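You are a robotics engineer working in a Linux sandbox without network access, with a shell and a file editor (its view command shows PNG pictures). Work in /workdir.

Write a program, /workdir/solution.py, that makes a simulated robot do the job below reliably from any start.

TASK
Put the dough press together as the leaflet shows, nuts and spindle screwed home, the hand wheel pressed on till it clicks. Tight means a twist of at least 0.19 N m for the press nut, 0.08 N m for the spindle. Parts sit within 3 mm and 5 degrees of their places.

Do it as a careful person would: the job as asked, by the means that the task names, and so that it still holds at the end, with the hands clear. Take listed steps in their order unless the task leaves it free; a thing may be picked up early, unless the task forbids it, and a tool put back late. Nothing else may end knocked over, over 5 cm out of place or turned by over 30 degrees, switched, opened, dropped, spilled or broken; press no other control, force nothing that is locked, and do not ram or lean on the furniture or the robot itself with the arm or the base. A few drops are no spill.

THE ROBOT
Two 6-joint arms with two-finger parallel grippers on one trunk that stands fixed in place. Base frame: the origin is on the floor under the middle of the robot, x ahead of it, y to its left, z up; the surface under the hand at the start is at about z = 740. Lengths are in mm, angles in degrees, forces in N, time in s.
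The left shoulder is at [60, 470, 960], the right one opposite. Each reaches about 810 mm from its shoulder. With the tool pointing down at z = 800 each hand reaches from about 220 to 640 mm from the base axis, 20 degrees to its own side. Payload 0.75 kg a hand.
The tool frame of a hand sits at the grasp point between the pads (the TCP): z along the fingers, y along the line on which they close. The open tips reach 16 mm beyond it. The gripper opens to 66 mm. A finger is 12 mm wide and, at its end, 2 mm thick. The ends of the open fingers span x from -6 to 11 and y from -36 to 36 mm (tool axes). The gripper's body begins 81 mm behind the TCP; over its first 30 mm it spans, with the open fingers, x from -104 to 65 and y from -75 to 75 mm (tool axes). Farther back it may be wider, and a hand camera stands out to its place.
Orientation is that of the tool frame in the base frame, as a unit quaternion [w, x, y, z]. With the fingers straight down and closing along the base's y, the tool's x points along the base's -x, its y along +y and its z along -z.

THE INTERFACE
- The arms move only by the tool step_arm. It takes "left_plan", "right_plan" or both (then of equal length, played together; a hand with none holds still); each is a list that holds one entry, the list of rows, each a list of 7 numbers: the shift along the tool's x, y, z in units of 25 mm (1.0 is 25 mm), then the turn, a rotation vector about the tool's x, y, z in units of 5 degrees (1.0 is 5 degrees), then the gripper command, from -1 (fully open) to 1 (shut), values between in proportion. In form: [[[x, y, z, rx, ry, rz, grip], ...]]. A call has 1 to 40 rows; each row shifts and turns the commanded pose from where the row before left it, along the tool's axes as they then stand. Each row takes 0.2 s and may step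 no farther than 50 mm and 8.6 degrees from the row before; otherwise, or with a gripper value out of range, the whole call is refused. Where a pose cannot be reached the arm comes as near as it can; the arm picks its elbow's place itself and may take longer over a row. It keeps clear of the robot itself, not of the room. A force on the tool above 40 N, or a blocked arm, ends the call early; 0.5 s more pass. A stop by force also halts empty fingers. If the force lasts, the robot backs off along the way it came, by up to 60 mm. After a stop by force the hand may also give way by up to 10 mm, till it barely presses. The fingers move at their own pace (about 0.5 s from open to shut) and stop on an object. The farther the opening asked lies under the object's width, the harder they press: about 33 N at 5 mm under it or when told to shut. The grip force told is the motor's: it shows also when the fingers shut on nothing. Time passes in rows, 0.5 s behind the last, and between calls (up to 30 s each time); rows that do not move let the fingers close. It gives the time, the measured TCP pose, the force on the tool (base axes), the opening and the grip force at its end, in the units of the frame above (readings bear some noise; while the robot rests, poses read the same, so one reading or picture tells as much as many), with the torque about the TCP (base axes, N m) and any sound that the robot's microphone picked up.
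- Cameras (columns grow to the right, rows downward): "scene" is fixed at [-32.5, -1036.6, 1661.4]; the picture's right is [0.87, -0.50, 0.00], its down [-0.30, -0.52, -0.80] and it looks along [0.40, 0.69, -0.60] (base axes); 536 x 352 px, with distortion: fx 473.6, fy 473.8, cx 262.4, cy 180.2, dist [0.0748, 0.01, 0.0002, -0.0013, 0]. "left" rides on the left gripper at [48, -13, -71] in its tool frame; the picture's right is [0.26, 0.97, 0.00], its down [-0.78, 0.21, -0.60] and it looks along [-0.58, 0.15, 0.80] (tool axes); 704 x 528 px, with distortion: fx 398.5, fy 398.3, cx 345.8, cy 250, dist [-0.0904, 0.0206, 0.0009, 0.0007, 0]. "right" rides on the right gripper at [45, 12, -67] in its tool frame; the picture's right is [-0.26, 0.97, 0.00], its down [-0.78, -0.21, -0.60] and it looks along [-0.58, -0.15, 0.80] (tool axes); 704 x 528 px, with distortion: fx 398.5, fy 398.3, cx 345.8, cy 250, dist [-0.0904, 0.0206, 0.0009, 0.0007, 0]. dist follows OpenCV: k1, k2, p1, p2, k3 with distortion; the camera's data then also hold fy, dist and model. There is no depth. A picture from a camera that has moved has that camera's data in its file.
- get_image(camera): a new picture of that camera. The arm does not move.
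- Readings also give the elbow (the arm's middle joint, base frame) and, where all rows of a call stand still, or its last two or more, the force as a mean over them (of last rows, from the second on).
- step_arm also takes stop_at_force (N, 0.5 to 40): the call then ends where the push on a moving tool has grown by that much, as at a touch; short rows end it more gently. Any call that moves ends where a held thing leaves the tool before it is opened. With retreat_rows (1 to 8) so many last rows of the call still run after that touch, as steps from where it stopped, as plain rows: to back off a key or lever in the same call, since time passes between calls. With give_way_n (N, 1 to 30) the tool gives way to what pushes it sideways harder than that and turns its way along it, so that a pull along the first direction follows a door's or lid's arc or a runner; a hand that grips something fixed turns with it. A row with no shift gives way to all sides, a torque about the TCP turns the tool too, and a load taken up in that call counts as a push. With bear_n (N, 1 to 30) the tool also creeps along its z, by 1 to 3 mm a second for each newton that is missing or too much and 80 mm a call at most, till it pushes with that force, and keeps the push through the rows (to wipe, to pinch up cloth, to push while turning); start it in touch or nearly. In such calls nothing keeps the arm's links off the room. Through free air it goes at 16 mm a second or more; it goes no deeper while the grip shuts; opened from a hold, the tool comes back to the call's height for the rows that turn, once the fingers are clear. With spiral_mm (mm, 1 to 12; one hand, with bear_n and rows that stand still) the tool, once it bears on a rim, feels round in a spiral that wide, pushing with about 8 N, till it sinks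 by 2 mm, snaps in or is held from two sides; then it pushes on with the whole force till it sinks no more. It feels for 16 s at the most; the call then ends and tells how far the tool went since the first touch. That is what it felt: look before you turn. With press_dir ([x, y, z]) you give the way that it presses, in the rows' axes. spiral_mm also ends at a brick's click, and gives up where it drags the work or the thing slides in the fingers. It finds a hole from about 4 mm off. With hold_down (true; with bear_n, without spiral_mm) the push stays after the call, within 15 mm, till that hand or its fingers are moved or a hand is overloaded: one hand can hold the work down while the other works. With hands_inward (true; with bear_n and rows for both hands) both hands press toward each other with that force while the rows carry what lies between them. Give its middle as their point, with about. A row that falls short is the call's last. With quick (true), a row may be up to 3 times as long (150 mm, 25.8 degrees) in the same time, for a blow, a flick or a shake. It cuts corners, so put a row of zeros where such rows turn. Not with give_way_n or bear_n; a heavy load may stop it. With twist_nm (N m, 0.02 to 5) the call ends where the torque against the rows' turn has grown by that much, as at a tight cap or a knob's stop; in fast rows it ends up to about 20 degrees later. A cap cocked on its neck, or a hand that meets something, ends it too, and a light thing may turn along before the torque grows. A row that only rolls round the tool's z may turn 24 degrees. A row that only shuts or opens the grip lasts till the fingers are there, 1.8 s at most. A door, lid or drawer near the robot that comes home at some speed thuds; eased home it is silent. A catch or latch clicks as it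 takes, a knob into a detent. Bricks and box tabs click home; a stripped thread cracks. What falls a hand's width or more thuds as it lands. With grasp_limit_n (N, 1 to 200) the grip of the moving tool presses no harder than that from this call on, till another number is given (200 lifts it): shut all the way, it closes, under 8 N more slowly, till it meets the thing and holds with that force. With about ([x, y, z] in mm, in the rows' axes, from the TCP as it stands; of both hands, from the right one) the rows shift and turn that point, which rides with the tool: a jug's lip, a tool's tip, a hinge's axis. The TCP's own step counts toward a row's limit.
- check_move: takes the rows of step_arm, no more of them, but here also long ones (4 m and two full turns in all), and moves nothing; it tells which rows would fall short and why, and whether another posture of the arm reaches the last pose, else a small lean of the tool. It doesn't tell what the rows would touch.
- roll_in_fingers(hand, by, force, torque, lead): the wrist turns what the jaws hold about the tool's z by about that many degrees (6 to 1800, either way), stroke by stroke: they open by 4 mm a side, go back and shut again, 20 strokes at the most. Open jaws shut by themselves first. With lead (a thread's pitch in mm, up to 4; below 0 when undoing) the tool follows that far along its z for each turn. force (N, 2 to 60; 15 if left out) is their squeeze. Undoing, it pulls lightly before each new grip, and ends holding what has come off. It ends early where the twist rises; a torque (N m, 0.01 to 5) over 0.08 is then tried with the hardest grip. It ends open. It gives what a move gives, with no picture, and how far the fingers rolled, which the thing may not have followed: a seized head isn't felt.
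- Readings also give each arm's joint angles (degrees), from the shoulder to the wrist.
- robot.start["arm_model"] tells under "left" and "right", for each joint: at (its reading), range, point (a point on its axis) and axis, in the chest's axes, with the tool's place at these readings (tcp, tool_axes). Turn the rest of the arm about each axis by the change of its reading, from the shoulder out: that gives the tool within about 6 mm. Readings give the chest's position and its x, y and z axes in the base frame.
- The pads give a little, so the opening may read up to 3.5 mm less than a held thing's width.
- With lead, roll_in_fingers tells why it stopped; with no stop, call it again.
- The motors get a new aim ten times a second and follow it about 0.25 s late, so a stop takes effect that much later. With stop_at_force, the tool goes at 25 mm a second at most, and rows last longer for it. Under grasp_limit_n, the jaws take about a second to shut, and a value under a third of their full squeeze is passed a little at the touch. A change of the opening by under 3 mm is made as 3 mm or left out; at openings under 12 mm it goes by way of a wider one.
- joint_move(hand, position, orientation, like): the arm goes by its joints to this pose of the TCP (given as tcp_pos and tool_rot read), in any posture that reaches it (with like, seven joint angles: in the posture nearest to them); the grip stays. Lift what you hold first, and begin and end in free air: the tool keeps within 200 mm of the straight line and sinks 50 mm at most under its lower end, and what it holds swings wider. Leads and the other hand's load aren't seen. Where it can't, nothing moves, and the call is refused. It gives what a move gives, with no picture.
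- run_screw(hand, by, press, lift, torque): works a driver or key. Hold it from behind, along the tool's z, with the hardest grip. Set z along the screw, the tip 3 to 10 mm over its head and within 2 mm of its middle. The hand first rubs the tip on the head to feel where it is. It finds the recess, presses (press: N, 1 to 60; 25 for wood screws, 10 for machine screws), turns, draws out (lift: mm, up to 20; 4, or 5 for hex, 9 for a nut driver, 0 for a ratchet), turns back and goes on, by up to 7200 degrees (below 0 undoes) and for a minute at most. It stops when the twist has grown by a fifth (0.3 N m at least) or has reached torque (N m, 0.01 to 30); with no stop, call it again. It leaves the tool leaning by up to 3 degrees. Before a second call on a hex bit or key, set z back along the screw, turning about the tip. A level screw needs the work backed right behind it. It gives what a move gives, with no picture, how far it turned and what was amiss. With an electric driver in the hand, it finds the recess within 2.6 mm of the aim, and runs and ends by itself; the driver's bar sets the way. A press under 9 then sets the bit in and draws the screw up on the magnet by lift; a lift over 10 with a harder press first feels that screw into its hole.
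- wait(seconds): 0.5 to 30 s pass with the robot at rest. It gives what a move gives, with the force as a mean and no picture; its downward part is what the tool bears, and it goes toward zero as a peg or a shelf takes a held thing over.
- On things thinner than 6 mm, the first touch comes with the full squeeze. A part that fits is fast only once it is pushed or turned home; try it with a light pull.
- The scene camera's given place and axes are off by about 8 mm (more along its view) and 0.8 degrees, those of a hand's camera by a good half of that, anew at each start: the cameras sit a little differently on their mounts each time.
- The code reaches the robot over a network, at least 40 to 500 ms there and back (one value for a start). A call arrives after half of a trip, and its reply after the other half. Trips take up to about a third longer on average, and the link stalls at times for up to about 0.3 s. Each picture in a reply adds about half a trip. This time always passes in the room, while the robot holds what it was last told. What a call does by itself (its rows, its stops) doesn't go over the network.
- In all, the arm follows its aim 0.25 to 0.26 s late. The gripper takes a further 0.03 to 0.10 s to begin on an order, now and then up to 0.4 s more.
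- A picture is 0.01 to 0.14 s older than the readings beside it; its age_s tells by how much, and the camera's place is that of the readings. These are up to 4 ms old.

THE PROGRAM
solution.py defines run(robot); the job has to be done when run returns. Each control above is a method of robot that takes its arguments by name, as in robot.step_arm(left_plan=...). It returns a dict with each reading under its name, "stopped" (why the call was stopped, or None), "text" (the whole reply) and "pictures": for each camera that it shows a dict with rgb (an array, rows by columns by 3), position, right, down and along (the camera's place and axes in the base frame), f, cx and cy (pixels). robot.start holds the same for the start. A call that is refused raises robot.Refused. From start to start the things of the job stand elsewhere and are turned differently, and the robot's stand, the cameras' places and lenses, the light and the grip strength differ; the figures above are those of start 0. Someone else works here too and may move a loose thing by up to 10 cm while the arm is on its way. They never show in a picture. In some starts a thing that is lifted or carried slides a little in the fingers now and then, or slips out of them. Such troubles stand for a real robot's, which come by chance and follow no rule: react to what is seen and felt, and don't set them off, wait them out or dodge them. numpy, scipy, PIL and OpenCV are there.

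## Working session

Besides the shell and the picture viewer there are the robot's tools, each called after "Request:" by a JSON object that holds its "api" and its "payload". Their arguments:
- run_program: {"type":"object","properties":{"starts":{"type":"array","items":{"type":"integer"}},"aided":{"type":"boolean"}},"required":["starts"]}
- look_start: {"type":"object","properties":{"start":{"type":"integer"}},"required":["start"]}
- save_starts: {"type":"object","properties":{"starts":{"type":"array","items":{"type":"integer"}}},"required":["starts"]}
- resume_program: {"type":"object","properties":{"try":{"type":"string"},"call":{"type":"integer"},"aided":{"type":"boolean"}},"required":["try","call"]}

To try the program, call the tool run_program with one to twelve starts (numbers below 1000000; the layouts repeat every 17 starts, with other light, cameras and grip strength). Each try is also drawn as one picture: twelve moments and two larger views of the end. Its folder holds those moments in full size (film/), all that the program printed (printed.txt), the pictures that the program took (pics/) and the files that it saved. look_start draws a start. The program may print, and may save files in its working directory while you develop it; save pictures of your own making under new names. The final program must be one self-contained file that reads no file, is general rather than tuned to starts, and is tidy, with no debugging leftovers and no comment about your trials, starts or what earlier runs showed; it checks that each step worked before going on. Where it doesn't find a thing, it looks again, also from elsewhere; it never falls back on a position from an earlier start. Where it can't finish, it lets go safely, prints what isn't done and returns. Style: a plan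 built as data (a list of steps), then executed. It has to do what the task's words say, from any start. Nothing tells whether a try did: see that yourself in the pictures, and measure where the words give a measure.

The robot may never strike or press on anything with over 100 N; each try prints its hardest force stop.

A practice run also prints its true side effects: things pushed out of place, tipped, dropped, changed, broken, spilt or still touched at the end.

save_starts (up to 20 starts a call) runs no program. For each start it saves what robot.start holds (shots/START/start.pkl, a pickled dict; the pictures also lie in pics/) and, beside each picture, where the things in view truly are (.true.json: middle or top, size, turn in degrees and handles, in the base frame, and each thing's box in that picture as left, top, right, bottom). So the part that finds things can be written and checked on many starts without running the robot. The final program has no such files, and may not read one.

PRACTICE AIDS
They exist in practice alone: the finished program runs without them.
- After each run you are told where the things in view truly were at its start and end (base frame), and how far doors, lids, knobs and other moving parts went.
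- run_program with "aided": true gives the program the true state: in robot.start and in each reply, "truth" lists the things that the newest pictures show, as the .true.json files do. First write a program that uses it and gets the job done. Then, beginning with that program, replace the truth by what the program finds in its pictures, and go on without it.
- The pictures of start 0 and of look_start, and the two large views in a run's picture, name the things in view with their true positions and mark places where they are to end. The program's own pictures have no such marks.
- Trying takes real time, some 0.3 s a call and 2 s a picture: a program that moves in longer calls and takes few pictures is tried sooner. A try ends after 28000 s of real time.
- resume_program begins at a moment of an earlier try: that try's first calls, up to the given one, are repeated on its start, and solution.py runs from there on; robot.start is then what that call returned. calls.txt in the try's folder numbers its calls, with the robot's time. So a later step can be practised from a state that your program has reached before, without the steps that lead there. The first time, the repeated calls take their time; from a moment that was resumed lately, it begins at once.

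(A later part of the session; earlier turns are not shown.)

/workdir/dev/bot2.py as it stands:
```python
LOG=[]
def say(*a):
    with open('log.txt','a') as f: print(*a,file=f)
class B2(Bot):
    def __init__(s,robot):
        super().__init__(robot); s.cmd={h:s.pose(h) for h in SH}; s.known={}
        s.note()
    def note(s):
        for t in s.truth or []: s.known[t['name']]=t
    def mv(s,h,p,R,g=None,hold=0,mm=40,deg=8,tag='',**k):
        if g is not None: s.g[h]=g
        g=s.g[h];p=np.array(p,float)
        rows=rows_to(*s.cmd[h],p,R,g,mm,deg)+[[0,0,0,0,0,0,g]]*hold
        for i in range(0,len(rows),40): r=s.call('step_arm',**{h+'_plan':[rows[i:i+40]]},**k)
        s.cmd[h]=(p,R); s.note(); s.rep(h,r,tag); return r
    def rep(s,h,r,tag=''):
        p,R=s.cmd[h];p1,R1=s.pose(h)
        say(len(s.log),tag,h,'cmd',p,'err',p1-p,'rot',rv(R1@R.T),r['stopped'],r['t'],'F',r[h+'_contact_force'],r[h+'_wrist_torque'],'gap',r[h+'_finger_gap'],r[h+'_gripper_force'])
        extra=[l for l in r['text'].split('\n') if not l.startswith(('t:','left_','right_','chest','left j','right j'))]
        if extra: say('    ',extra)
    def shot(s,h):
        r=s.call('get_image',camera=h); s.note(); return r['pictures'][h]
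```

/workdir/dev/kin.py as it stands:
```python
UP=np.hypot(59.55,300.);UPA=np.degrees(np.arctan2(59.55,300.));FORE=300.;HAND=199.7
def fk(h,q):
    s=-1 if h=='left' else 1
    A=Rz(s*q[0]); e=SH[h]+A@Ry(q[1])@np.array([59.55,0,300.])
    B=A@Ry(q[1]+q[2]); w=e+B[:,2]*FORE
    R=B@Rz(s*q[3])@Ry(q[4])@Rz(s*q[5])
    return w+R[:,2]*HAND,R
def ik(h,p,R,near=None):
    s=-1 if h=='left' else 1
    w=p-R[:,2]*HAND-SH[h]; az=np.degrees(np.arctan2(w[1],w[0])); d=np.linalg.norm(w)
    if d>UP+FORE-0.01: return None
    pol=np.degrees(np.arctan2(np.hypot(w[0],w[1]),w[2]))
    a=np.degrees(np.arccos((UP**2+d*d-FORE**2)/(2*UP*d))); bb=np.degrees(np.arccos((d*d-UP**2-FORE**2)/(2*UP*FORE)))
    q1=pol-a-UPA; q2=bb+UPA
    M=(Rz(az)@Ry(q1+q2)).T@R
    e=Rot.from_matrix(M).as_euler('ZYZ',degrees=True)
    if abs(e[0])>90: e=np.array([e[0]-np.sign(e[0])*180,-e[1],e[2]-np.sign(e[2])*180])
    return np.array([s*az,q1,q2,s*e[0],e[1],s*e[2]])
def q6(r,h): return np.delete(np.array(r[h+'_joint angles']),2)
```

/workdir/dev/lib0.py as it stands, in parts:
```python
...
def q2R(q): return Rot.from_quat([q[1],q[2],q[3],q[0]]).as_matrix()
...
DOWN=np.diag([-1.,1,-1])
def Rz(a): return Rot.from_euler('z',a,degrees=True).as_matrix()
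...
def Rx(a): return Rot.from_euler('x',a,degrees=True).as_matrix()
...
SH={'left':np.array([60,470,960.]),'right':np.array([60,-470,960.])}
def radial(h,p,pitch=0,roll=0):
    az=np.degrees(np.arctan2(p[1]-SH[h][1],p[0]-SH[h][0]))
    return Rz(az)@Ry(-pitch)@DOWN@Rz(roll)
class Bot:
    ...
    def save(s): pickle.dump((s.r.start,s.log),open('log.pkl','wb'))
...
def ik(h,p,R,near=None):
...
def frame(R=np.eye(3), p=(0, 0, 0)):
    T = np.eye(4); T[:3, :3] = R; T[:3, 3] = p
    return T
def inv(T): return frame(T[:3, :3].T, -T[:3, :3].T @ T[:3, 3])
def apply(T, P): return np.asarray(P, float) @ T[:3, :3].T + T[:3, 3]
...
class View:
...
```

Request:
{"api": "run_program", "payload": {"starts": [7,3,12], "aided": true}}

```text
start 7: the program ran to its end; ended at 42 s after 29 calls; force stops 2, the hardest at 40 N; side effects: none; picture: runs/006_start7/film.png
truly, at the start (base frame, mm): press stand middle [406.0, 27.0, 823.0], turned -73.0 degrees; ribbon die middle [461.0, 357.0, 752.0], turned 140.0 degrees; noodle die middle [402.0, 201.0, 752.0], turned 95.0 degrees; press barrel middle [582.0, 354.0, 773.0], turned -121.0 degrees; piston middle [532.0, 220.0, 776.0], turned 108.0 degrees; yoke middle [572.0, -345.0, 754.0], turned -125.0 degrees; press nut middle [323.0, -125.0, 747.0], turned -73.0 degrees; press nut middle [334.0, -187.0, 747.0], turned 32.0 degrees; spindle middle [394.0, -385.0, 754.0], turned 1.0 degrees; hand wheel middle [481.0, -194.0, 752.0], turned -171.0 degrees; yoke tray middle [510.0, -290.0, 752.0], turned -90.0 degrees; barrel tray middle [510.0, 270.0, 747.0], turned -90.0 degrees; press leaflet middle [777.0, -25.0, 873.0], turned -91.0 degrees
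truly, at the end (base frame, mm): press stand middle [351.0, 46.0, 823.0], turned -39.0 degrees; ribbon die middle [462.0, 365.0, 752.0], turned 138.0 degrees; noodle die middle [398.0, 211.0, 752.0], turned 93.0 degrees; press barrel middle [583.0, 358.0, 773.0], turned -123.0 degrees; piston middle [529.0, 225.0, 776.0], turned 106.0 degrees; yoke middle [572.0, -345.0, 754.0], turned -125.0 degrees; press nut middle [323.0, -125.0, 747.0], turned -73.0 degrees; press nut middle [334.0, -187.0, 747.0], turned 32.0 degrees; spindle middle [394.0, -385.0, 754.0], turned 1.0 degrees; hand wheel middle [481.0, -194.0, 752.0], turned -171.0 degrees; barrel tray middle [508.0, 276.0, 747.0], turned -92.0 degrees; yoke tray middle [510.0, -290.0, 752.0], turned -90.0 degrees; blue tea towel middle [490.0, -626.0, 761.0], its own corners [[480.0, -572.0, 741.0], [561.0, -721.0, 741.0], [509.0, -716.0, 757.0], [394.0, -517.0, 741.0]], 23% lying open

start 3: the program ran to its end; ended at 35 s after 29 calls; force stops 0; side effects: none; picture: runs/006_start3/film.png
truly, at the start (base frame, mm): press stand middle [591.0, -8.0, 823.0], turned -129.0 degrees; ribbon die middle [463.0, 281.0, 752.0], turned -132.0 degrees; noodle die middle [473.0, 200.0, 752.0], turned -178.0 degrees; press barrel middle [542.0, 173.0, 773.0], turned -1.0 degrees; piston middle [670.0, 205.0, 776.0], turned -177.0 degrees; yoke middle [629.0, -268.0, 754.0], turned -124.0 degrees; press nut middle [467.0, -291.0, 751.0], turned 180.0 degrees; press nut middle [303.0, -198.0, 747.0], turned -73.0 degrees; spindle middle [530.0, -247.0, 754.0], turned 126.0 degrees; hand wheel middle [503.0, -368.0, 752.0], turned -135.0 degrees; yoke tray middle [560.0, -290.0, 752.0],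 turned -90.0 degrees; barrel tray middle [560.0, 260.0, 747.0], turned -88.0 degrees
truly, at the end (base frame, mm): press stand middle [570.0, -30.0, 823.0], turned -142.0 degrees; ribbon die middle [463.0, 281.0, 752.0], turned -132.0 degrees; noodle die middle [473.0, 200.0, 752.0], turned -178.0 degrees; press barrel middle [542.0, 173.0, 773.0], turned -1.0 degrees; piston middle [670.0, 205.0, 776.0], turned -177.0 degrees; yoke middle [629.0, -268.0, 754.0], turned -124.0 degrees; press nut middle [467.0, -291.0, 751.0], turned 180.0 degrees; press nut middle [303.0, -198.0, 747.0], turned -73.0 degrees; spindle middle [530.0, -247.0, 754.0], turned 126.0 degrees; hand wheel middle [503.0, -368.0, 752.0], turned -135.0 degrees; yoke tray middle [560.0, -290.0, 752.0], turned -90.0 degrees; teal t-shirt middle [516.0, 545.0, 775.0], its own corners (two of the hem, then the upper outer ends) [[582.0, 541.0, 741.0], [524.0, 540.0, 741.0], [482.0, 639.0, 741.0], [571.0, 467.0, 746.0]], the middle of its top edge [429.0, 546.0, 748.0], 19% lying open; barrel tray middle [560.0, 260.0, 747.0], turned -88.0 degrees; press leaflet middle [829.0, 13.0, 873.0], turned -90.0 degrees

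start 12: the program ran to its end; ended at 38 s after 29 calls; force stops 2, the hardest at 40 N; side effects: none; picture: runs/006_start12/film.png
truly, at the start (base frame, mm): press stand middle [609.0, 112.0, 823.0], turned -96.0 degrees; ribbon die middle [449.0, 393.0, 752.0], turned 172.0 degrees; noodle die middle [585.0, 300.0, 752.0], turned 177.0 degrees; press barrel middle [554.0, 448.0, 773.0], turned 167.0 degrees; piston middle [673.0, 284.0, 776.0], turned -169.0 degrees; yoke middle [632.0, -254.0, 754.0], turned -81.0 degrees; press nut middle [441.0, -41.0, 747.0], turned 54.0 degrees; press nut middle [325.0, -39.0, 747.0], turned -30.0 degrees; spindle middle [425.0, -281.0, 754.0], turned -76.0 degrees; hand wheel middle [551.0, -195.0, 752.0], turned -101.0 degrees; yoke tray middle [544.0, -215.0, 752.0], turned -87.0 degrees; barrel tray middle [561.0, 375.0, 747.0], turned -87.0 degrees
truly, at the end (base frame, mm): press stand middle [562.0, 134.0, 823.0], turned -65.0 degrees; ribbon die middle [449.0, 393.0, 752.0], turned 172.0 degrees; noodle die middle [585.0, 300.0, 752.0], turned 177.0 degrees; press barrel middle [554.0, 448.0, 773.0], turned 167.0 degrees; piston middle [673.0, 284.0, 776.0], turned -169.0 degrees; yoke middle [632.0, -254.0, 754.0], turned -81.0 degrees; press nut middle [441.0, -41.0, 747.0], turned 54.0 degrees; press nut middle [325.0, -39.0, 747.0], turned -30.0 degrees; spindle middle [425.0, -281.0, 754.0], turned -76.0 degrees; hand wheel middle [551.0, -195.0, 752.0], turned -101.0 degrees; barrel tray middle [561.0, 375.0, 747.0], turned -87.0 degrees; press leaflet middle [830.0, 90.0, 873.0], turned -90.0 degrees; yoke tray middle [544.0, -215.0, 752.0], turned -87.0 degrees; blue tea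 towel middle [540.0, -527.0, 761.0], its own corners [[530.0, -472.0, 741.0], [611.0, -621.0, 741.0], [559.0, -617.0, 757.0], [444.0, -417.0, 741.0]], 23% lying open; orange dish cloth middle [285.0, -621.0, 752.0], its own corners [[243.0, -602.0, 741.0], [205.0, -644.0, 740.0], [378.0, -719.0, 741.0], [359.0, -544.0, 741.0]], 46% lying open; teal t-shirt middle [516.0, 645.0, 775.0], its own corners (two of the hem, then the upper outer ends) [[582.0, 641.0, 741.0], [524.0, 640.0, 741.0], [482.0, 739.0, 741.0], [571.0, 567.0, 746.0]], the middle of its top edge [429.0, 646.0, 748.0], 19% lying open
```

```bash
cd /workdir; ls -la --time-style=full-iso runs/*/log.txt runs/00[678]*/solution.py; cat runs/006*/log.txt | sed "s/'size.*'yaw'/yaw/; s/'box.*//; s/{'name': 'press stand', 'centre'://"
```

```text
-rw-r--r-- 1 agent agent  4200 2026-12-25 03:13:33.536374611 +0000 runs/006_start12/log.txt
-rw-r--r-- 1 agent agent 12466 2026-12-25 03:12:52.718647446 +0000 runs/006_start12/solution.py
-rw-r--r-- 1 agent agent  3594 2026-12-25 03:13:28.890566972 +0000 runs/006_start3/log.txt
-rw-r--r-- 1 agent agent 12466 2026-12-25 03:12:52.274362616 +0000 runs/006_start3/solution.py
-rw-r--r-- 1 agent agent  4155 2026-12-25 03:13:37.565042030 +0000 runs/006_start7/log.txt
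-rw-r--r-- 1 agent agent 12466 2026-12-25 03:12:52.531622166 +0000 runs/006_start7/solution.py
1  right cmd [ 330. -350. 1000.] err [ 0.1  1.8 -2.8] rot [ 0.2  0.3 -0.1] None 1.9 F [8.3, 4.7, 2.3] [-0.2, 0.16, 0.01] gap 66.0 0.0
2  left cmd [583.2 191.  972.9] err [-2.6  1.  -1.4] rot [ 0.1  0.9 -0.1] None 4.3 F [-10.7, 4.6, 0.5] [0.2, 0.21, -0.07] gap 66.0 0.0
4  left cmd [596.7 183.8 880. ] err [ 0.3 -1.1  4.9] rot [-0.2  0.2 -0.1] None 5.9 F [-1.4, 0.3, 3.5] [0.16, 0.15, -0.08] gap 66.0 0.1
6  left cmd [648.1 156.4 831.1] err [-1.4 -0.7 -0.9] rot [-0.   0.6 -0.3] None 8.1 F [-14.5, 8.2, 2.8] [-0.18, -0.18, 0.04] gap 66.0 0.2
8  left cmd [648.1 156.4 831.1] err [ 2.2  3.8 -0.4] rot [-0.1  0.4  0.3] None 10.4 F [-8.8, 5.0, 3.8] [0.06, -0.04, -0.08] gap 11.6 28.8
 [609.0, 112.0, 823.0], yaw: -96.0, 'tilt': 0, 'foot_top_z': [740.0, 906.0]}
10  left cmd [608.1 156.4 831.1] err [18.9 20.8 -0.1] rot [-0.9  0.1  2.5] None 13.4 F [20.2, -11.6, -2.7] [-0.04, 0.02, 0.23] gap 11.2 29.2
 [594.0, 122.0, 823.0], yaw: -86.0, 'tilt': 0, 'foot_top_z': [740.0, 906.0]}
12  left cmd [568.1 156.4 831.1] err [25.8 34.3 -1.1] rot [-0.1 -0.   4.8] None 16.4 F [22.3, -0.5, -4.1] [-0.3, 0.15, -0.12] gap 11.2 29.0
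 [575.0, 132.0, 823.0], yaw: -73.0, 'tilt': 0, 'foot_top_z': [740.0, 906.0]}
14  left cmd [568.1 156.4 831.1] err [17.2 38.5 -3. ] rot [0.7 0.6 4.5] None 19.5 F [-4.7, 14.3, 1.1] [-0.25, -0.02, -0.41] gap 11.2 29.6
 [570.0, 134.0, 823.0], yaw: -69.0, 'tilt': 0, 'foot_top_z': [740.0, 906.0]}
16  left cmd [568.1 156.4 831.1] err [20.9 34.3 -2.7] rot [ 0.7  0.3 20.4] None 24.5 F [4.8, 3.2, -1.2] [-0.17, -0.36, 0.05] gap 10.2 29.2
 [570.0, 133.0, 823.0], yaw: -69.0, 'tilt': 0, 'foot_top_z': [740.0, 906.0]}
18  left cmd [568.1 156.4 846.1] err [ 17.9  33.9 -17.6] rot [ 1.3  1.5 20.1] None 26.7 F [17.6, -2.4, -11.0] [-0.16, -0.39, 0.09] gap 10.2 28.9
 [568.0, 134.0, 823.0], yaw: -68.0, 'tilt': 0, 'foot_top_z': [740.0, 906.0]}
20  left cmd [568.1 156.4 861.1] err [ 12.7  34.6 -32.7] rot [ 2.1  3.2 19.8] None 28.8 F [22.6, -4.3, -18.4] [-0.24, -0.27, 0.08] gap 10.2 29.2
 [564.0, 134.0, 823.0], yaw: -66.0, 'tilt': 0, 'foot_top_z': [740.0, 906.0]}
22  left cmd [568.1 156.4 881.1] err [  9.6  35.7 -53.3] rot [ 1.9  5.1 20.8] stopped in row 5 (left hand): the force on the tool passed its limit at 40 N (the readings are from after the stop); the commanded pose is now the measured one 30.7 F [4.2, -2.4, -0.6] [0.17, 0.19, -0.08] gap 10.2 28.8
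     ['stops so far: 1, the hardest at 40 N', 'stopped in row 5 (left hand): the force on the tool passed its limit at 40 N (the readings are from after the stop); the commanded pose is now the measured one']
 [562.0, 134.0, 823.0], yaw: -65.0, 'tilt': 0, 'foot_top_z': [740.0, 906.0]}
24  left cmd [568.1 156.4 831.1] err [ 17.7  32.2 -14.5] rot [ 0.5  1.2 20.6] stopped in row 11 (left hand): the force on the tool passed its limit at 40 N (the readings are from after the stop); the commanded pose is now the measured one 33.8 F [-6.2, 3.8, 5.0] [-0.09, -0.17, -0.17] gap 8.2 28.8
     ['stops so far: 2, the hardest at 40 N', 'stopped in row 11 (left hand): the force on the tool passed its limit at 40 N (the readings are from after the stop); the commanded pose is now the measured one']
 [562.0, 134.0, 823.0], yaw: -65.0, 'tilt': 0, 'foot_top_z': [740.0, 906.0]}
27  left cmd [568.1 156.4 831.1] err [ 18.1  32.5 -14.1] rot [ 0.3  1.2 20.6] None 36.2 F [-1.1, 1.7, 1.2] [0.17, 0.19, -0.12] gap 66.0 0.1
     ['stops so far: 2, the hardest at 40 N']
28  left cmd [532.3 196.3 876.1] err [  9.2  17.1 -20.2] rot [ 0.9  1.4 20.4] None 37.3 F [11.1, -6.2, -5.7] [0.0, 0.18, 0.07] gap 66.0 0.0
     ['stops so far: 2, the hardest at 40 N']
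1  left cmd [ 330.  350. 1000.] err [-1.7 -1.2  0.4] rot [-0.1  0.5  0.2] None 1.9 F [10.1, -4.0, 2.7] [0.22, 0.14, -0.04] gap 66.0 0.1
2  right cmd [ 528.3 -107.9  972.9] err [-1.1 -0.1  4.9] rot [ 0.3 -0.2  0.1] None 4.2 F [0.4, 0.2, 4.7] [-0.19, 0.11, 0.08] gap 66.0 0.0
4  right cmd [540.4 -98.5 880. ] err [1.1 0.8 4.2] rot [ 0.3 -0.  -0.1] None 5.7 F [-0.9, 0.7, 5.5] [-0.21, 0.19, 0.05] gap 66.0 0.0
6  right cmd [586.5 -62.9 831.1] err [-3.3 -1.2  2.9] rot [0.1 0.3 0.2] None 7.8 F [-12.0, -10.0, 3.8] [0.26, -0.25, -0.03] gap 66.0 0.0
8  right cmd [586.5 -62.9 831.1] err [-6.6  4.4  3.4] rot [-0.3  0.2  0.7] None 10.2 F [-8.2, -4.4, 4.1] [-0.23, 0.12, 0.07] gap 13.5 33.3
 [591.0, -8.0, 823.0], yaw: -129.0, 'tilt': 0, 'foot_top_z': [740.0, 906.0]}
10  right cmd [546.5 -62.9 831.1] err [17.1 -7.7  3.1] rot [ 0.1 -1.  -0.5] None 13.1 F [15.6, 14.9, -2.7] [-0.14, -0.17, -0.14] gap 13.7 33.6
 [584.0, -19.0, 823.0], yaw: -135.0, 'tilt': 0, 'foot_top_z': [740.0, 906.0]}
12  right cmd [506.5 -62.9 831.1] err [ 29.  -22.8   2.6] rot [ 0.2 -0.6 -3.5] None 16.0 F [20.8, 6.2, -3.8] [0.13, 0.1, 0.12] gap 13.5 33.3
 [570.0, -30.0, 823.0], yaw: -142.0, 'tilt': 0, 'foot_top_z': [740.0, 906.0]}
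14  right cmd [506.5 -62.9 831.1] err [ 27.6 -25.1   1.8] rot [ -0.4  -0.4 -19.6] None 19.1 F [13.5, -0.6, 0.1] [-0.02, -0.01, -0.14] gap 12.9 32.8
 [570.0, -30.0, 823.0], yaw: -142.0, 'tilt': 0, 'foot_top_z': [740.0, 906.0]}
16  right cmd [506.5 -62.9 831.1] err [-5.3  3.8 -2.2] rot [ 0.   0.7 16.7] stopped in row 6 (right hand): the held thing left the tool; the commanded pose is now the measured one 21.8 F [2.2, 2.3, -1.0] [0.03, 0.0, -0.15] gap 0.0 23.2
     ['stopped in row 6 (right hand): the held thing left the tool; the commanded pose is now the measured one']
 [570.0, -30.0, 823.0], yaw: -142.0, 'tilt': 0, 'foot_top_z': [740.0, 906.0]}
18  right cmd [506.5 -62.9 846.1] err [ -8.4   1.2 -14.2] rot [-1.1  2.1 16.7] None 23.9 F [5.5, 5.4, -7.8] [-0.02, 0.0, 0.09] gap 0.0 23.1
 [570.0, -30.0, 823.0], yaw: -142.0, 'tilt': 0, 'foot_top_z': [740.0, 906.0]}
20  right cmd [506.5 -62.9 861.1] err [ -9.2   1.2 -16.6] rot [-1.1  2.2 16.9] None 25.9 F [3.5, 3.1, -6.7] [0.21, 0.04, 0.28] gap 0.0 23.6
 [570.0, -30.0, 823.0], yaw: -142.0, 'tilt': 0, 'foot_top_z': [740.0, 906.0]}
22  right cmd [506.5 -62.9 881.1] err [ -9.    1.  -18.1] rot [-1.2  2.3 16.8] None 28.2 F [1.1, 0.6, -7.9] [0.24, -0.04, 0.27] gap 0.0 23.2
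 [570.0, -30.0, 823.0], yaw: -142.0, 'tilt': 0, 'foot_top_z': [740.0, 906.0]}
24  right cmd [506.5 -62.9 831.1] err [-3.6  5.   4.8] rot [-0.   0.3 16.7] None 31.6 F [-1.6, 0.6, 3.4] [-0.14, -0.12, -0.26] gap 0.0 23.8
 [570.0, -30.0, 823.0], yaw: -142.0, 'tilt': 0, 'foot_top_z': [740.0, 906.0]}
27  right cmd [506.5 -62.9 831.1] err [-3.9  4.5  3.8] rot [-0.1  0.5 16.7] None 33.9 F [-2.0, -2.9, 3.4] [0.12, 0.14, 0.16] gap 66.0 0.0
28  right cmd [455.4 -79.2 876.1] err [ 3.2 -9.5 -7.9] rot [-0.8  1.4 16.8] None 35.0 F [7.9, 6.8, -8.3] [0.1, 0.14, 0.31] gap 66.0 0.0
1  right cmd [ 330. -350. 1000.] err [ 2.2  0.8 -3. ] rot [ 0.3 -0.2 -0.1] None 1.9 F [9.0, 3.6, 2.5] [0.07, -0.34, -0.03] gap 65.9 0.1
2  left cmd [373.1 134.  972.9] err [ 0.  -1.7  4.9] rot [-0.2 -0.1 -0.1] None 4.5 F [-1.1, -1.3, 4.9] [0.13, 0.07, -0.02] gap 65.9 0.1
4  left cmd [383.5 122.8 880. ] err [3.2 0.8 5.7] rot [-0.  -0.2  0.1] None 6.4 F [1.0, 1.1, 4.2] [0.18, 0.1, -0.05] gap 65.9 0.1
6  left cmd [423.2  80.2 831.1] err [-0.   2.2  1.6] rot [0.2 0.3 0.2] None 8.8 F [-5.9, 6.6, 5.5] [0.27, 0.19, -0.06] gap 65.9 0.1
8  left cmd [423.2  80.2 831.1] err [6.3 5.7 2.3] rot [0.1 0.1 1. ] None 11.4 F [-4.8, 9.4, 4.4] [-0.2, -0.22, -0.09] gap 11.3 31.3
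 [406.0, 27.0, 823.0], yaw: -73.0, 'tilt': 0, 'foot_top_z': [740.0, 906.0]}
10  left cmd [383.2  80.2 831.1] err [27.4 16.1  2.7] rot [-0.5 -0.7  3.5] None 14.6 F [19.8, -7.8, -0.8] [0.11, 0.16, -0.07] gap 11.3 30.7
 [396.0, 36.0, 823.0], yaw: -65.0, 'tilt': 0, 'foot_top_z': [740.0, 906.0]}
12  left cmd [343.2  80.2 831.1] err [37.  22.8  2.5] rot [-0.5 -0.6  5.3] None 17.9 F [20.0, -4.4, -0.9] [0.09, -0.03, -0.05] gap 11.3 30.4
 [376.0, 43.0, 823.0], yaw: -54.0, 'tilt': 0, 'foot_top_z': [740.0, 906.0]}
14  left cmd [343.2  80.2 831.1] err [26.9 21.9  1.4] rot [ 0.4 -0.6  4. ] None 21.5 F [4.9, 12.2, 3.7] [-0.06, 0.31, -0.35] gap 10.9 30.6
 [370.0, 44.0, 823.0], yaw: -50.0, 'tilt': 0, 'foot_top_z': [740.0, 906.0]}
16  left cmd [343.2  80.2 831.1] err [26.3 18.6  3.1] rot [0.2 0.1 4.3] None 26.5 F [3.5, 7.2, 2.5] [0.2, 0.09, 0.17] gap 10.2 31.2
 [367.0, 45.0, 823.0], yaw: -48.0, 'tilt': 0, 'foot_top_z': [740.0, 906.0]}
18  left cmd [343.2  80.2 846.1] err [ 21.4  18.7 -11.6] rot [1.4 1.1 3.6] None 28.9 F [15.5, -3.6, -17.1] [-0.4, 0.01, -0.04] gap 10.4 30.9
 [364.0, 45.0, 823.0], yaw: -46.0, 'tilt': 0, 'foot_top_z': [740.0, 906.0]}
20  left cmd [343.2  80.2 861.1] err [  7.2  16.2 -25.9] rot [3.1 1.8 1.5] None 31.3 F [11.0, -4.1, -23.6] [-0.36, -0.04, -0.02] gap 10.2 31.3
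 [354.0, 46.0, 823.0], yaw: -41.0, 'tilt': 0, 'foot_top_z': [740.0, 906.0]}
22  left cmd [343.2  80.2 881.1] err [  1.1  14.7 -45. ] rot [4.4 3.1 0.8] stopped in row 5 (left hand): the force on the tool passed its limit at 40 N (the readings are from after the stop); the commanded pose is now the measured one 33.4 F [1.9, -2.9, 0.0] [0.0, -0.04, -0.08] gap 10.1 31.0
     ['stops so far: 1, the hardest at 40 N', 'stopped in row 5 (left hand): the force on the tool passed its limit at 40 N (the readings are from after the stop); the commanded pose is now the measured one']
 [351.0, 46.0, 823.0], yaw: -38.0, 'tilt': 0, 'foot_top_z': [740.0, 906.0]}
24  left cmd [343.2  80.2 831.1] err [  5.4   5.4 -15.1] rot [0.4 1.1 0.8] stopped in row 11 (left hand): the force on the tool passed its limit at 40 N (the readings are from after the stop); the commanded pose is now the measured one 36.7 F [-0.1, -1.3, -4.7] [-0.55, -0.32, 0.18] gap 7.6 31.6
     ['stops so far: 2, the hardest at 40 N', 'stopped in row 11 (left hand): the force on the tool passed its limit at 40 N (the readings are from after the stop); the commanded pose is now the measured one']
 [351.0, 46.0, 823.0], yaw: -39.0, 'tilt': 0, 'foot_top_z': [740.0, 906.0]}
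27  left cmd [343.2  80.2 831.1] err [  4.5   6.2 -15.9] rot [0.8 1.2 0.5] None 39.8 F [0.3, -2.2, -2.6] [0.05, 0.06, 0.09] gap 65.2 0.0
     ['stops so far: 2, the hardest at 40 N']
28  left cmd [322.3 129.6 876.1] err [  5.1   0.4 -16.3] rot [0.4 1.5 0.7] None 41.0 F [5.6, -4.9, -7.8] [-0.3, 0.01, -0.07] gap 65.2 0.1
     ['stops so far: 2, the hardest at 40 N']
```

```bash
cd /workdir
cat > dev/e5.py <<'E'
def run(robot):
    b=B2(robot); t=b.known['press stand']; rng=np.random.default_rng(1)
    W=frame(Rz(t['yaw']),(*t['centre'][:2],740))
    b.shot('scene')
    for h in SH:
        o='left' if h=='right' else 'right'
        b.mv(o,[300,np.sign(SH[o][1])*380,1000],DOWN)
        pic=robot.start['pictures'][h]; v=View(pic); X=inv(frame(q2R(robot.start[h+'_tool_rot']),robot.start[h+'_tcp_pos']))@v.T
        p=np.array([450,np.sign(SH[h][1])*250,1000.])
        b.mv(h,p,radial(h,p,60))
        for g in [-1,-0.5,0,0.5,1]:
            b.mv(h,*b.cmd[h],g,hold=3,tag='finger'); b.shot(h)
        b.mv(h,p,radial(h,p,20),-1)
        poses=[]
        while len(poses)<20:
            c=apply(W,(0,0,50)); R=radial(h,c,rng.uniform(-10,45),rng.uniform(-110,110)*(len(poses)%4>0))@Rx(rng.uniform(-15,15))
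            ray=R@X[:3,:3]@np.array([0,-0.2,1]); d=rng.uniform(230,400)
            p=c-ray*d-R@X[:3,3]; q=ik(h,p,R)
            if q is None or q[2]<30 or q[2]>150 or abs(q[3])>60 or q[4]<15 or q[4]>120 or p[2]<935 or p[0]<230: continue
            if min((p+R@np.array(k))[2] for k in [(65,75,-81),(65,-75,-81),(-104,75,-81),(-104,-75,-81)])<925: continue
            poses.append((q[5],p,R))
        for _,p,R in sorted(poses,key=lambda a:a[0]):
            b.mv(h,p,R,hold=1,tag='stand'); b.shot(h)
        # pure rolls and a back-and-forth
        R=radial(h,c,0);p=c-R[:,0]*[1,1,0]*-110;p[2]=950
        for roll in [0,30,60,30,0,-30,-60,-30,0]:
            b.mv(h,p,R@Rz(roll),hold=1,tag='roll'); b.shot(h)
        for d in [(25,0,0),(-25,0,0),(0,25,0),(0,-25,0),(0,0,20),(0,0,-20)]:
            b.mv(h,p+R@np.array(d),R); b.mv(h,p,R,hold=1,tag='back'); b.shot(h)
        b.mv(h,[330,np.sign(SH[h][1])*300,1000],DOWN); b.shot(h)
        for n in (['ribbon die','noodle die','piston','press barrel'] if h=='left' else ['spindle','hand wheel','yoke','press nut']):
            if n not in b.known: continue
            t=b.known[n]; c=np.array(t['centre']); top=t['foot_top_z'][1]
            for pit,roll in [(-15,0),(10,0),(35,0)]:
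                R=radial(h,c,pit,roll); p=np.array([c[0],c[1],top+45])+R[:,0]*[1,1,0]*(20+pit*0.9)
                if ik(h,p,R) is None: continue
                p0,R0=b.cmd[h]
                if p0[2]<930 and np.linalg.norm(p0[:2]-p[:2])>70: b.mv(h,[p0[0],p0[1],900],R0)
                b.mv(h,p,R,tag=n);b.shot(h)
        p0,R0=b.cmd[h];b.mv(h,[p0[0],p0[1],950],R0)
    b.save()
E
cat dev/lib0.py dev/bot2.py dev/e5.py > solution.py
```

```text
(no output)
```

Request:
{"api": "run_program", "payload": {"starts": [7,13,14,10], "aided": true}}

```text
start 7: the program ran to its end; ended at 274 s after 239 calls; force stops 0; side effects: none; picture: runs/007_start7/film.png
truly, at the start (base frame, mm): press stand middle [406.0, 27.0, 823.0], turned -73.0 degrees; ribbon die middle [461.0, 357.0, 752.0], turned 140.0 degrees; noodle die middle [402.0, 201.0, 752.0], turned 95.0 degrees; press barrel middle [582.0, 354.0, 773.0], turned -121.0 degrees; piston middle [532.0, 220.0, 776.0], turned 108.0 degrees; yoke middle [572.0, -345.0, 754.0], turned -125.0 degrees; press nut middle [323.0, -125.0, 747.0], turned -73.0 degrees; press nut middle [334.0, -187.0, 747.0], turned 32.0 degrees; spindle middle [394.0, -385.0, 754.0], turned 1.0 degrees; hand wheel middle [481.0, -194.0, 752.0], turned -171.0 degrees; yoke tray middle [510.0, -290.0, 752.0], turned -90.0 degrees; barrel tray middle [510.0, 270.0, 747.0], turned -90.0 degrees; press leaflet middle [777.0, -25.0, 873.0], turned -91.0 degrees
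truly, at the end (base frame, mm): press stand middle [406.0, 27.0, 823.0], turned -73.0 degrees; ribbon die middle [461.0, 357.0, 752.0], turned 140.0 degrees; noodle die middle [402.0, 201.0, 752.0], turned 95.0 degrees; press barrel middle [582.0, 354.0, 773.0], turned -121.0 degrees; piston middle [532.0, 220.0, 776.0], turned 108.0 degrees; yoke middle [572.0, -345.0, 754.0], turned -125.0 degrees; press nut middle [323.0, -125.0, 747.0], turned -73.0 degrees; press nut middle [334.0, -187.0, 747.0], turned 32.0 degrees; spindle middle [394.0, -385.0, 754.0], turned 1.0 degrees; hand wheel middle [481.0, -194.0, 752.0], turned -171.0 degrees; yoke tray middle [510.0, -290.0, 752.0], turned -90.0 degrees; teal t-shirt middle [466.0, 545.0, 775.0], its own corners (two of the hem, then the upper outer ends) [[532.0, 541.0, 741.0], [474.0, 540.0, 741.0], [431.0, 640.0, 741.0], [521.0, 467.0, 746.0]], the middle of its top edge [379.0, 546.0, 748.0], 19% lying open; barrel tray middle [510.0, 270.0, 747.0], turned -90.0 degrees

start 13: the program ran to its end; ended at 235 s after 234 calls; force stops 1, the hardest at 40 N; side effects: none; picture: runs/007_start13/film.png
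truly, at the start (base frame, mm): press stand middle [411.0, -28.0, 823.0], turned -68.0 degrees; ribbon die middle [450.0, 304.0, 752.0], turned 111.0 degrees; noodle die middle [488.0, 188.0, 752.0], turned -1.0 degrees; press barrel middle [596.0, 271.0, 773.0], turned -29.0 degrees; piston middle [396.0, 203.0, 776.0], turned 40.0 degrees; yoke middle [605.0, -167.0, 755.0], turned -92.0 degrees; press nut middle [412.0, -229.0, 751.0], turned -53.0 degrees; press nut middle [271.0, -241.0, 747.0], turned -91.0 degrees; spindle middle [524.0, -380.0, 754.0], turned 145.0 degrees; hand wheel middle [505.0, -303.0, 752.0], turned 113.0 degrees; barrel tray middle [509.0, 231.0, 747.0], turned -89.0 degrees; yoke tray middle [516.0, -280.0, 752.0], turned -92.0 degrees
truly, at the end (base frame, mm): press stand middle [411.0, -28.0, 823.0], turned -68.0 degrees; ribbon die middle [446.0, 288.0, 752.0], turned 111.0 degrees; noodle die middle [483.0, 171.0, 752.0], turned -2.0 degrees; press barrel middle [591.0, 254.0, 773.0], turned -29.0 degrees; piston middle [392.0, 188.0, 776.0], turned 40.0 degrees; yoke middle [605.0, -167.0, 755.0], turned -92.0 degrees; press nut middle [412.0, -229.0, 751.0], turned -53.0 degrees; press nut middle [271.0, -241.0, 747.0], turned -91.0 degrees; spindle middle [524.0, -380.0, 754.0], turned 145.0 degrees; hand wheel middle [505.0, -303.0, 752.0], turned 113.0 degrees; teal t-shirt middle [466.0, 545.0, 775.0], its own corners (two of the hem, then the upper outer ends) [[532.0, 541.0, 741.0], [474.0, 540.0, 741.0], [432.0, 639.0, 741.0], [521.0, 467.0, 746.0]], the middle of its top edge [379.0, 546.0, 748.0], 19% lying open; barrel tray middle [505.0, 215.0, 747.0], turned -89.0 degrees; yoke tray middle [516.0, -280.0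, 752.0], turned -92.0 degrees; pink t-shirt middle [684.0, 554.0, 773.0], its own corners (two of the hem, then the upper outer ends) [[705.0, 600.0, 741.0], [701.0, 534.0, 741.0], [709.0, 471.0, 743.0], [649.0, 625.0, 741.0]], the middle of its top edge [695.0, 514.0, 791.0], 18% lying open

start 14: the program ran to its end; ended at 269 s after 237 calls; force stops 0; side effects: none; picture: runs/007_start14/film.png
truly, at the start (base frame, mm): press stand middle [438.0, 4.0, 823.0], turned 109.0 degrees; ribbon die middle [531.0, 311.0, 752.0], turned 63.0 degrees; noodle die middle [406.0, 183.0, 752.0], turned -43.0 degrees; press barrel middle [495.0, 174.0, 773.0], turned 153.0 degrees; piston middle [389.0, 279.0, 776.0], turned -76.0 degrees; yoke middle [587.0, -276.0, 754.0], turned 95.0 degrees; press nut middle [310.0, -201.0, 747.0], turned -153.0 degrees; press nut middle [434.0, -134.0, 747.0], turned 112.0 degrees; spindle middle [416.0, -371.0, 754.0], turned 93.0 degrees; hand wheel middle [499.0, -370.0, 752.0], turned 7.0 degrees; barrel tray middle [499.0, 272.0, 747.0], turned -77.0 degrees; yoke tray middle [510.0, -290.0, 752.0], turned -90.0 degrees
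truly, at the end (base frame, mm): press stand middle [438.0, 4.0, 823.0], turned 109.0 degrees; ribbon die middle [531.0, 311.0, 752.0], turned 63.0 degrees; noodle die middle [406.0, 183.0, 752.0], turned -43.0 degrees; press barrel middle [495.0, 174.0, 773.0], turned 153.0 degrees; piston middle [389.0, 279.0, 776.0], turned -76.0 degrees; yoke middle [587.0, -276.0, 754.0], turned 95.0 degrees; spindle middle [416.0, -371.0, 754.0], turned 93.0 degrees; hand wheel middle [499.0, -370.0, 752.0], turned 7.0 degrees; yoke tray middle [510.0, -290.0, 752.0], turned -90.0 degrees; barrel tray middle [499.0, 272.0, 747.0], turned -77.0 degrees; teal t-shirt middle [466.0, 545.0, 775.0], its own corners (two of the hem, then the upper outer ends) [[532.0, 541.0, 741.0], [474.0, 540.0, 741.0], [432.0, 639.0, 741.0], [521.0, 467.0, 746.0]], the middle of its top edge [379.0, 546.0, 748.0], 19% lying open; press leaflet middle [780.0, -10.0, 873.0], turned -90.0 degrees; pink t-shirt middle [685.0, 554.0, 774.0], its own corners (two of the hem, then the upper outer ends) [[705.0, 600.0, 741.0], [701.0, 534.0, 741.0], [711.0, 465.0, 741.0], [649.0, 625.0, 741.0]], the middle of its top edge [693.0, 516.0, 796.0], 18% lying open

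start 10: the program ran to its end; ended at 247 s after 233 calls; force stops 0; side effects: none; picture: runs/007_start10/film.png
truly, at the start (base frame, mm): press stand middle [487.0, -20.0, 823.0], turned -92.0 degrees; ribbon die middle [438.0, 271.0, 752.0], turned -96.0 degrees; noodle die middle [421.0, 194.0, 752.0], turned 50.0 degrees; press barrel middle [573.0, 214.0, 773.0], turned 98.0 degrees; piston middle [536.0, 117.0, 776.0], turned 76.0 degrees; yoke middle [586.0, -349.0, 754.0], turned -88.0 degrees; press nut middle [338.0, -177.0, 747.0], turned 24.0 degrees; press nut middle [269.0, -202.0, 747.0], turned -9.0 degrees; spindle middle [644.0, -404.0, 754.0], turned -80.0 degrees; hand wheel middle [476.0, -448.0, 752.0], turned -122.0 degrees; barrel tray middle [502.0, 213.0, 747.0], turned -96.0 degrees; yoke tray middle [516.0, -351.0, 752.0], turned -88.0 degrees
truly, at the end (base frame, mm): press stand middle [487.0, -20.0, 823.0], turned -92.0 degrees; ribbon die middle [438.0, 271.0, 752.0], turned -96.0 degrees; noodle die middle [421.0, 194.0, 752.0], turned 50.0 degrees; press barrel middle [572.0, 214.0, 773.0], turned 99.0 degrees; piston middle [536.0, 117.0, 776.0], turned 76.0 degrees; yoke middle [586.0, -349.0, 754.0], turned -88.0 degrees; press nut middle [338.0, -177.0, 747.0], turned 24.0 degrees; press nut middle [269.0, -202.0, 747.0], turned -9.0 degrees; spindle middle [644.0, -404.0, 754.0], turned -80.0 degrees; hand wheel middle [476.0, -448.0, 752.0], turned -122.0 degrees; teal t-shirt middle [466.0, 495.0, 775.0], its own corners (two of the hem, then the upper outer ends) [[532.0, 491.0, 741.0], [474.0, 490.0, 741.0], [431.0, 590.0, 741.0], [521.0, 417.0, 746.0]], the middle of its top edge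 [379.0, 496.0, 748.0], 19% lying open; barrel tray middle [502.0, 213.0, 747.0], turned -96.0 degrees; yoke tray middle [516.0, -351.0, 752.0], turned -88.0 degrees
```

```bash
cd /workdir; ls -d runs/007*; df -h . | tail -1; du -sh runs/007*; grep -c . runs/007*/log.txt; grep -h stopped runs/007*/log.txt | head; F=$(ls runs/007_start7/pics/*_left.png | sed -n '2p;4p;6p' ); python3 - $F <<'E'
import sys,cv2,numpy as np
ims=[(255*(cv2.imread(f)/255.)**0.5).astype(np.uint8) for f in sys.argv[1:]]
cv2.imwrite('/workdir/dev/v.jpg',np.hstack(ims))
E
```

```text
runs/007_start10
runs/007_start13
runs/007_start14
runs/007_start7
/dev/vda        252G  2.2G   79G   3% /
174M	runs/007_start10
172M	runs/007_start13
173M	runs/007_start14
171M	runs/007_start7
runs/007_start10/log.txt:141
runs/007_start13/log.txt:221
runs/007_start14/log.txt:140
runs/007_start7/log.txt:134
93 ribbon die left cmd [444.2 306.5 805. ] err [129.3  45.3 -26.2] rot [-33.1  -1.1  42.2] stopped in row 6 (left hand): the force on the tool passed its limit at 40 N (the readings are from after the stop); the commanded pose is now the measured one 88.6 F [0.6, 0.3, 1.8] [0.23, -0.04, 0.01] gap 65.7 0.1
     ['stops so far: 1, the hardest at 40 N', 'stopped in row 6 (left hand): the force on the tool passed its limit at 40 N (the readings are from after the stop); the commanded pose is now the measured one']
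```

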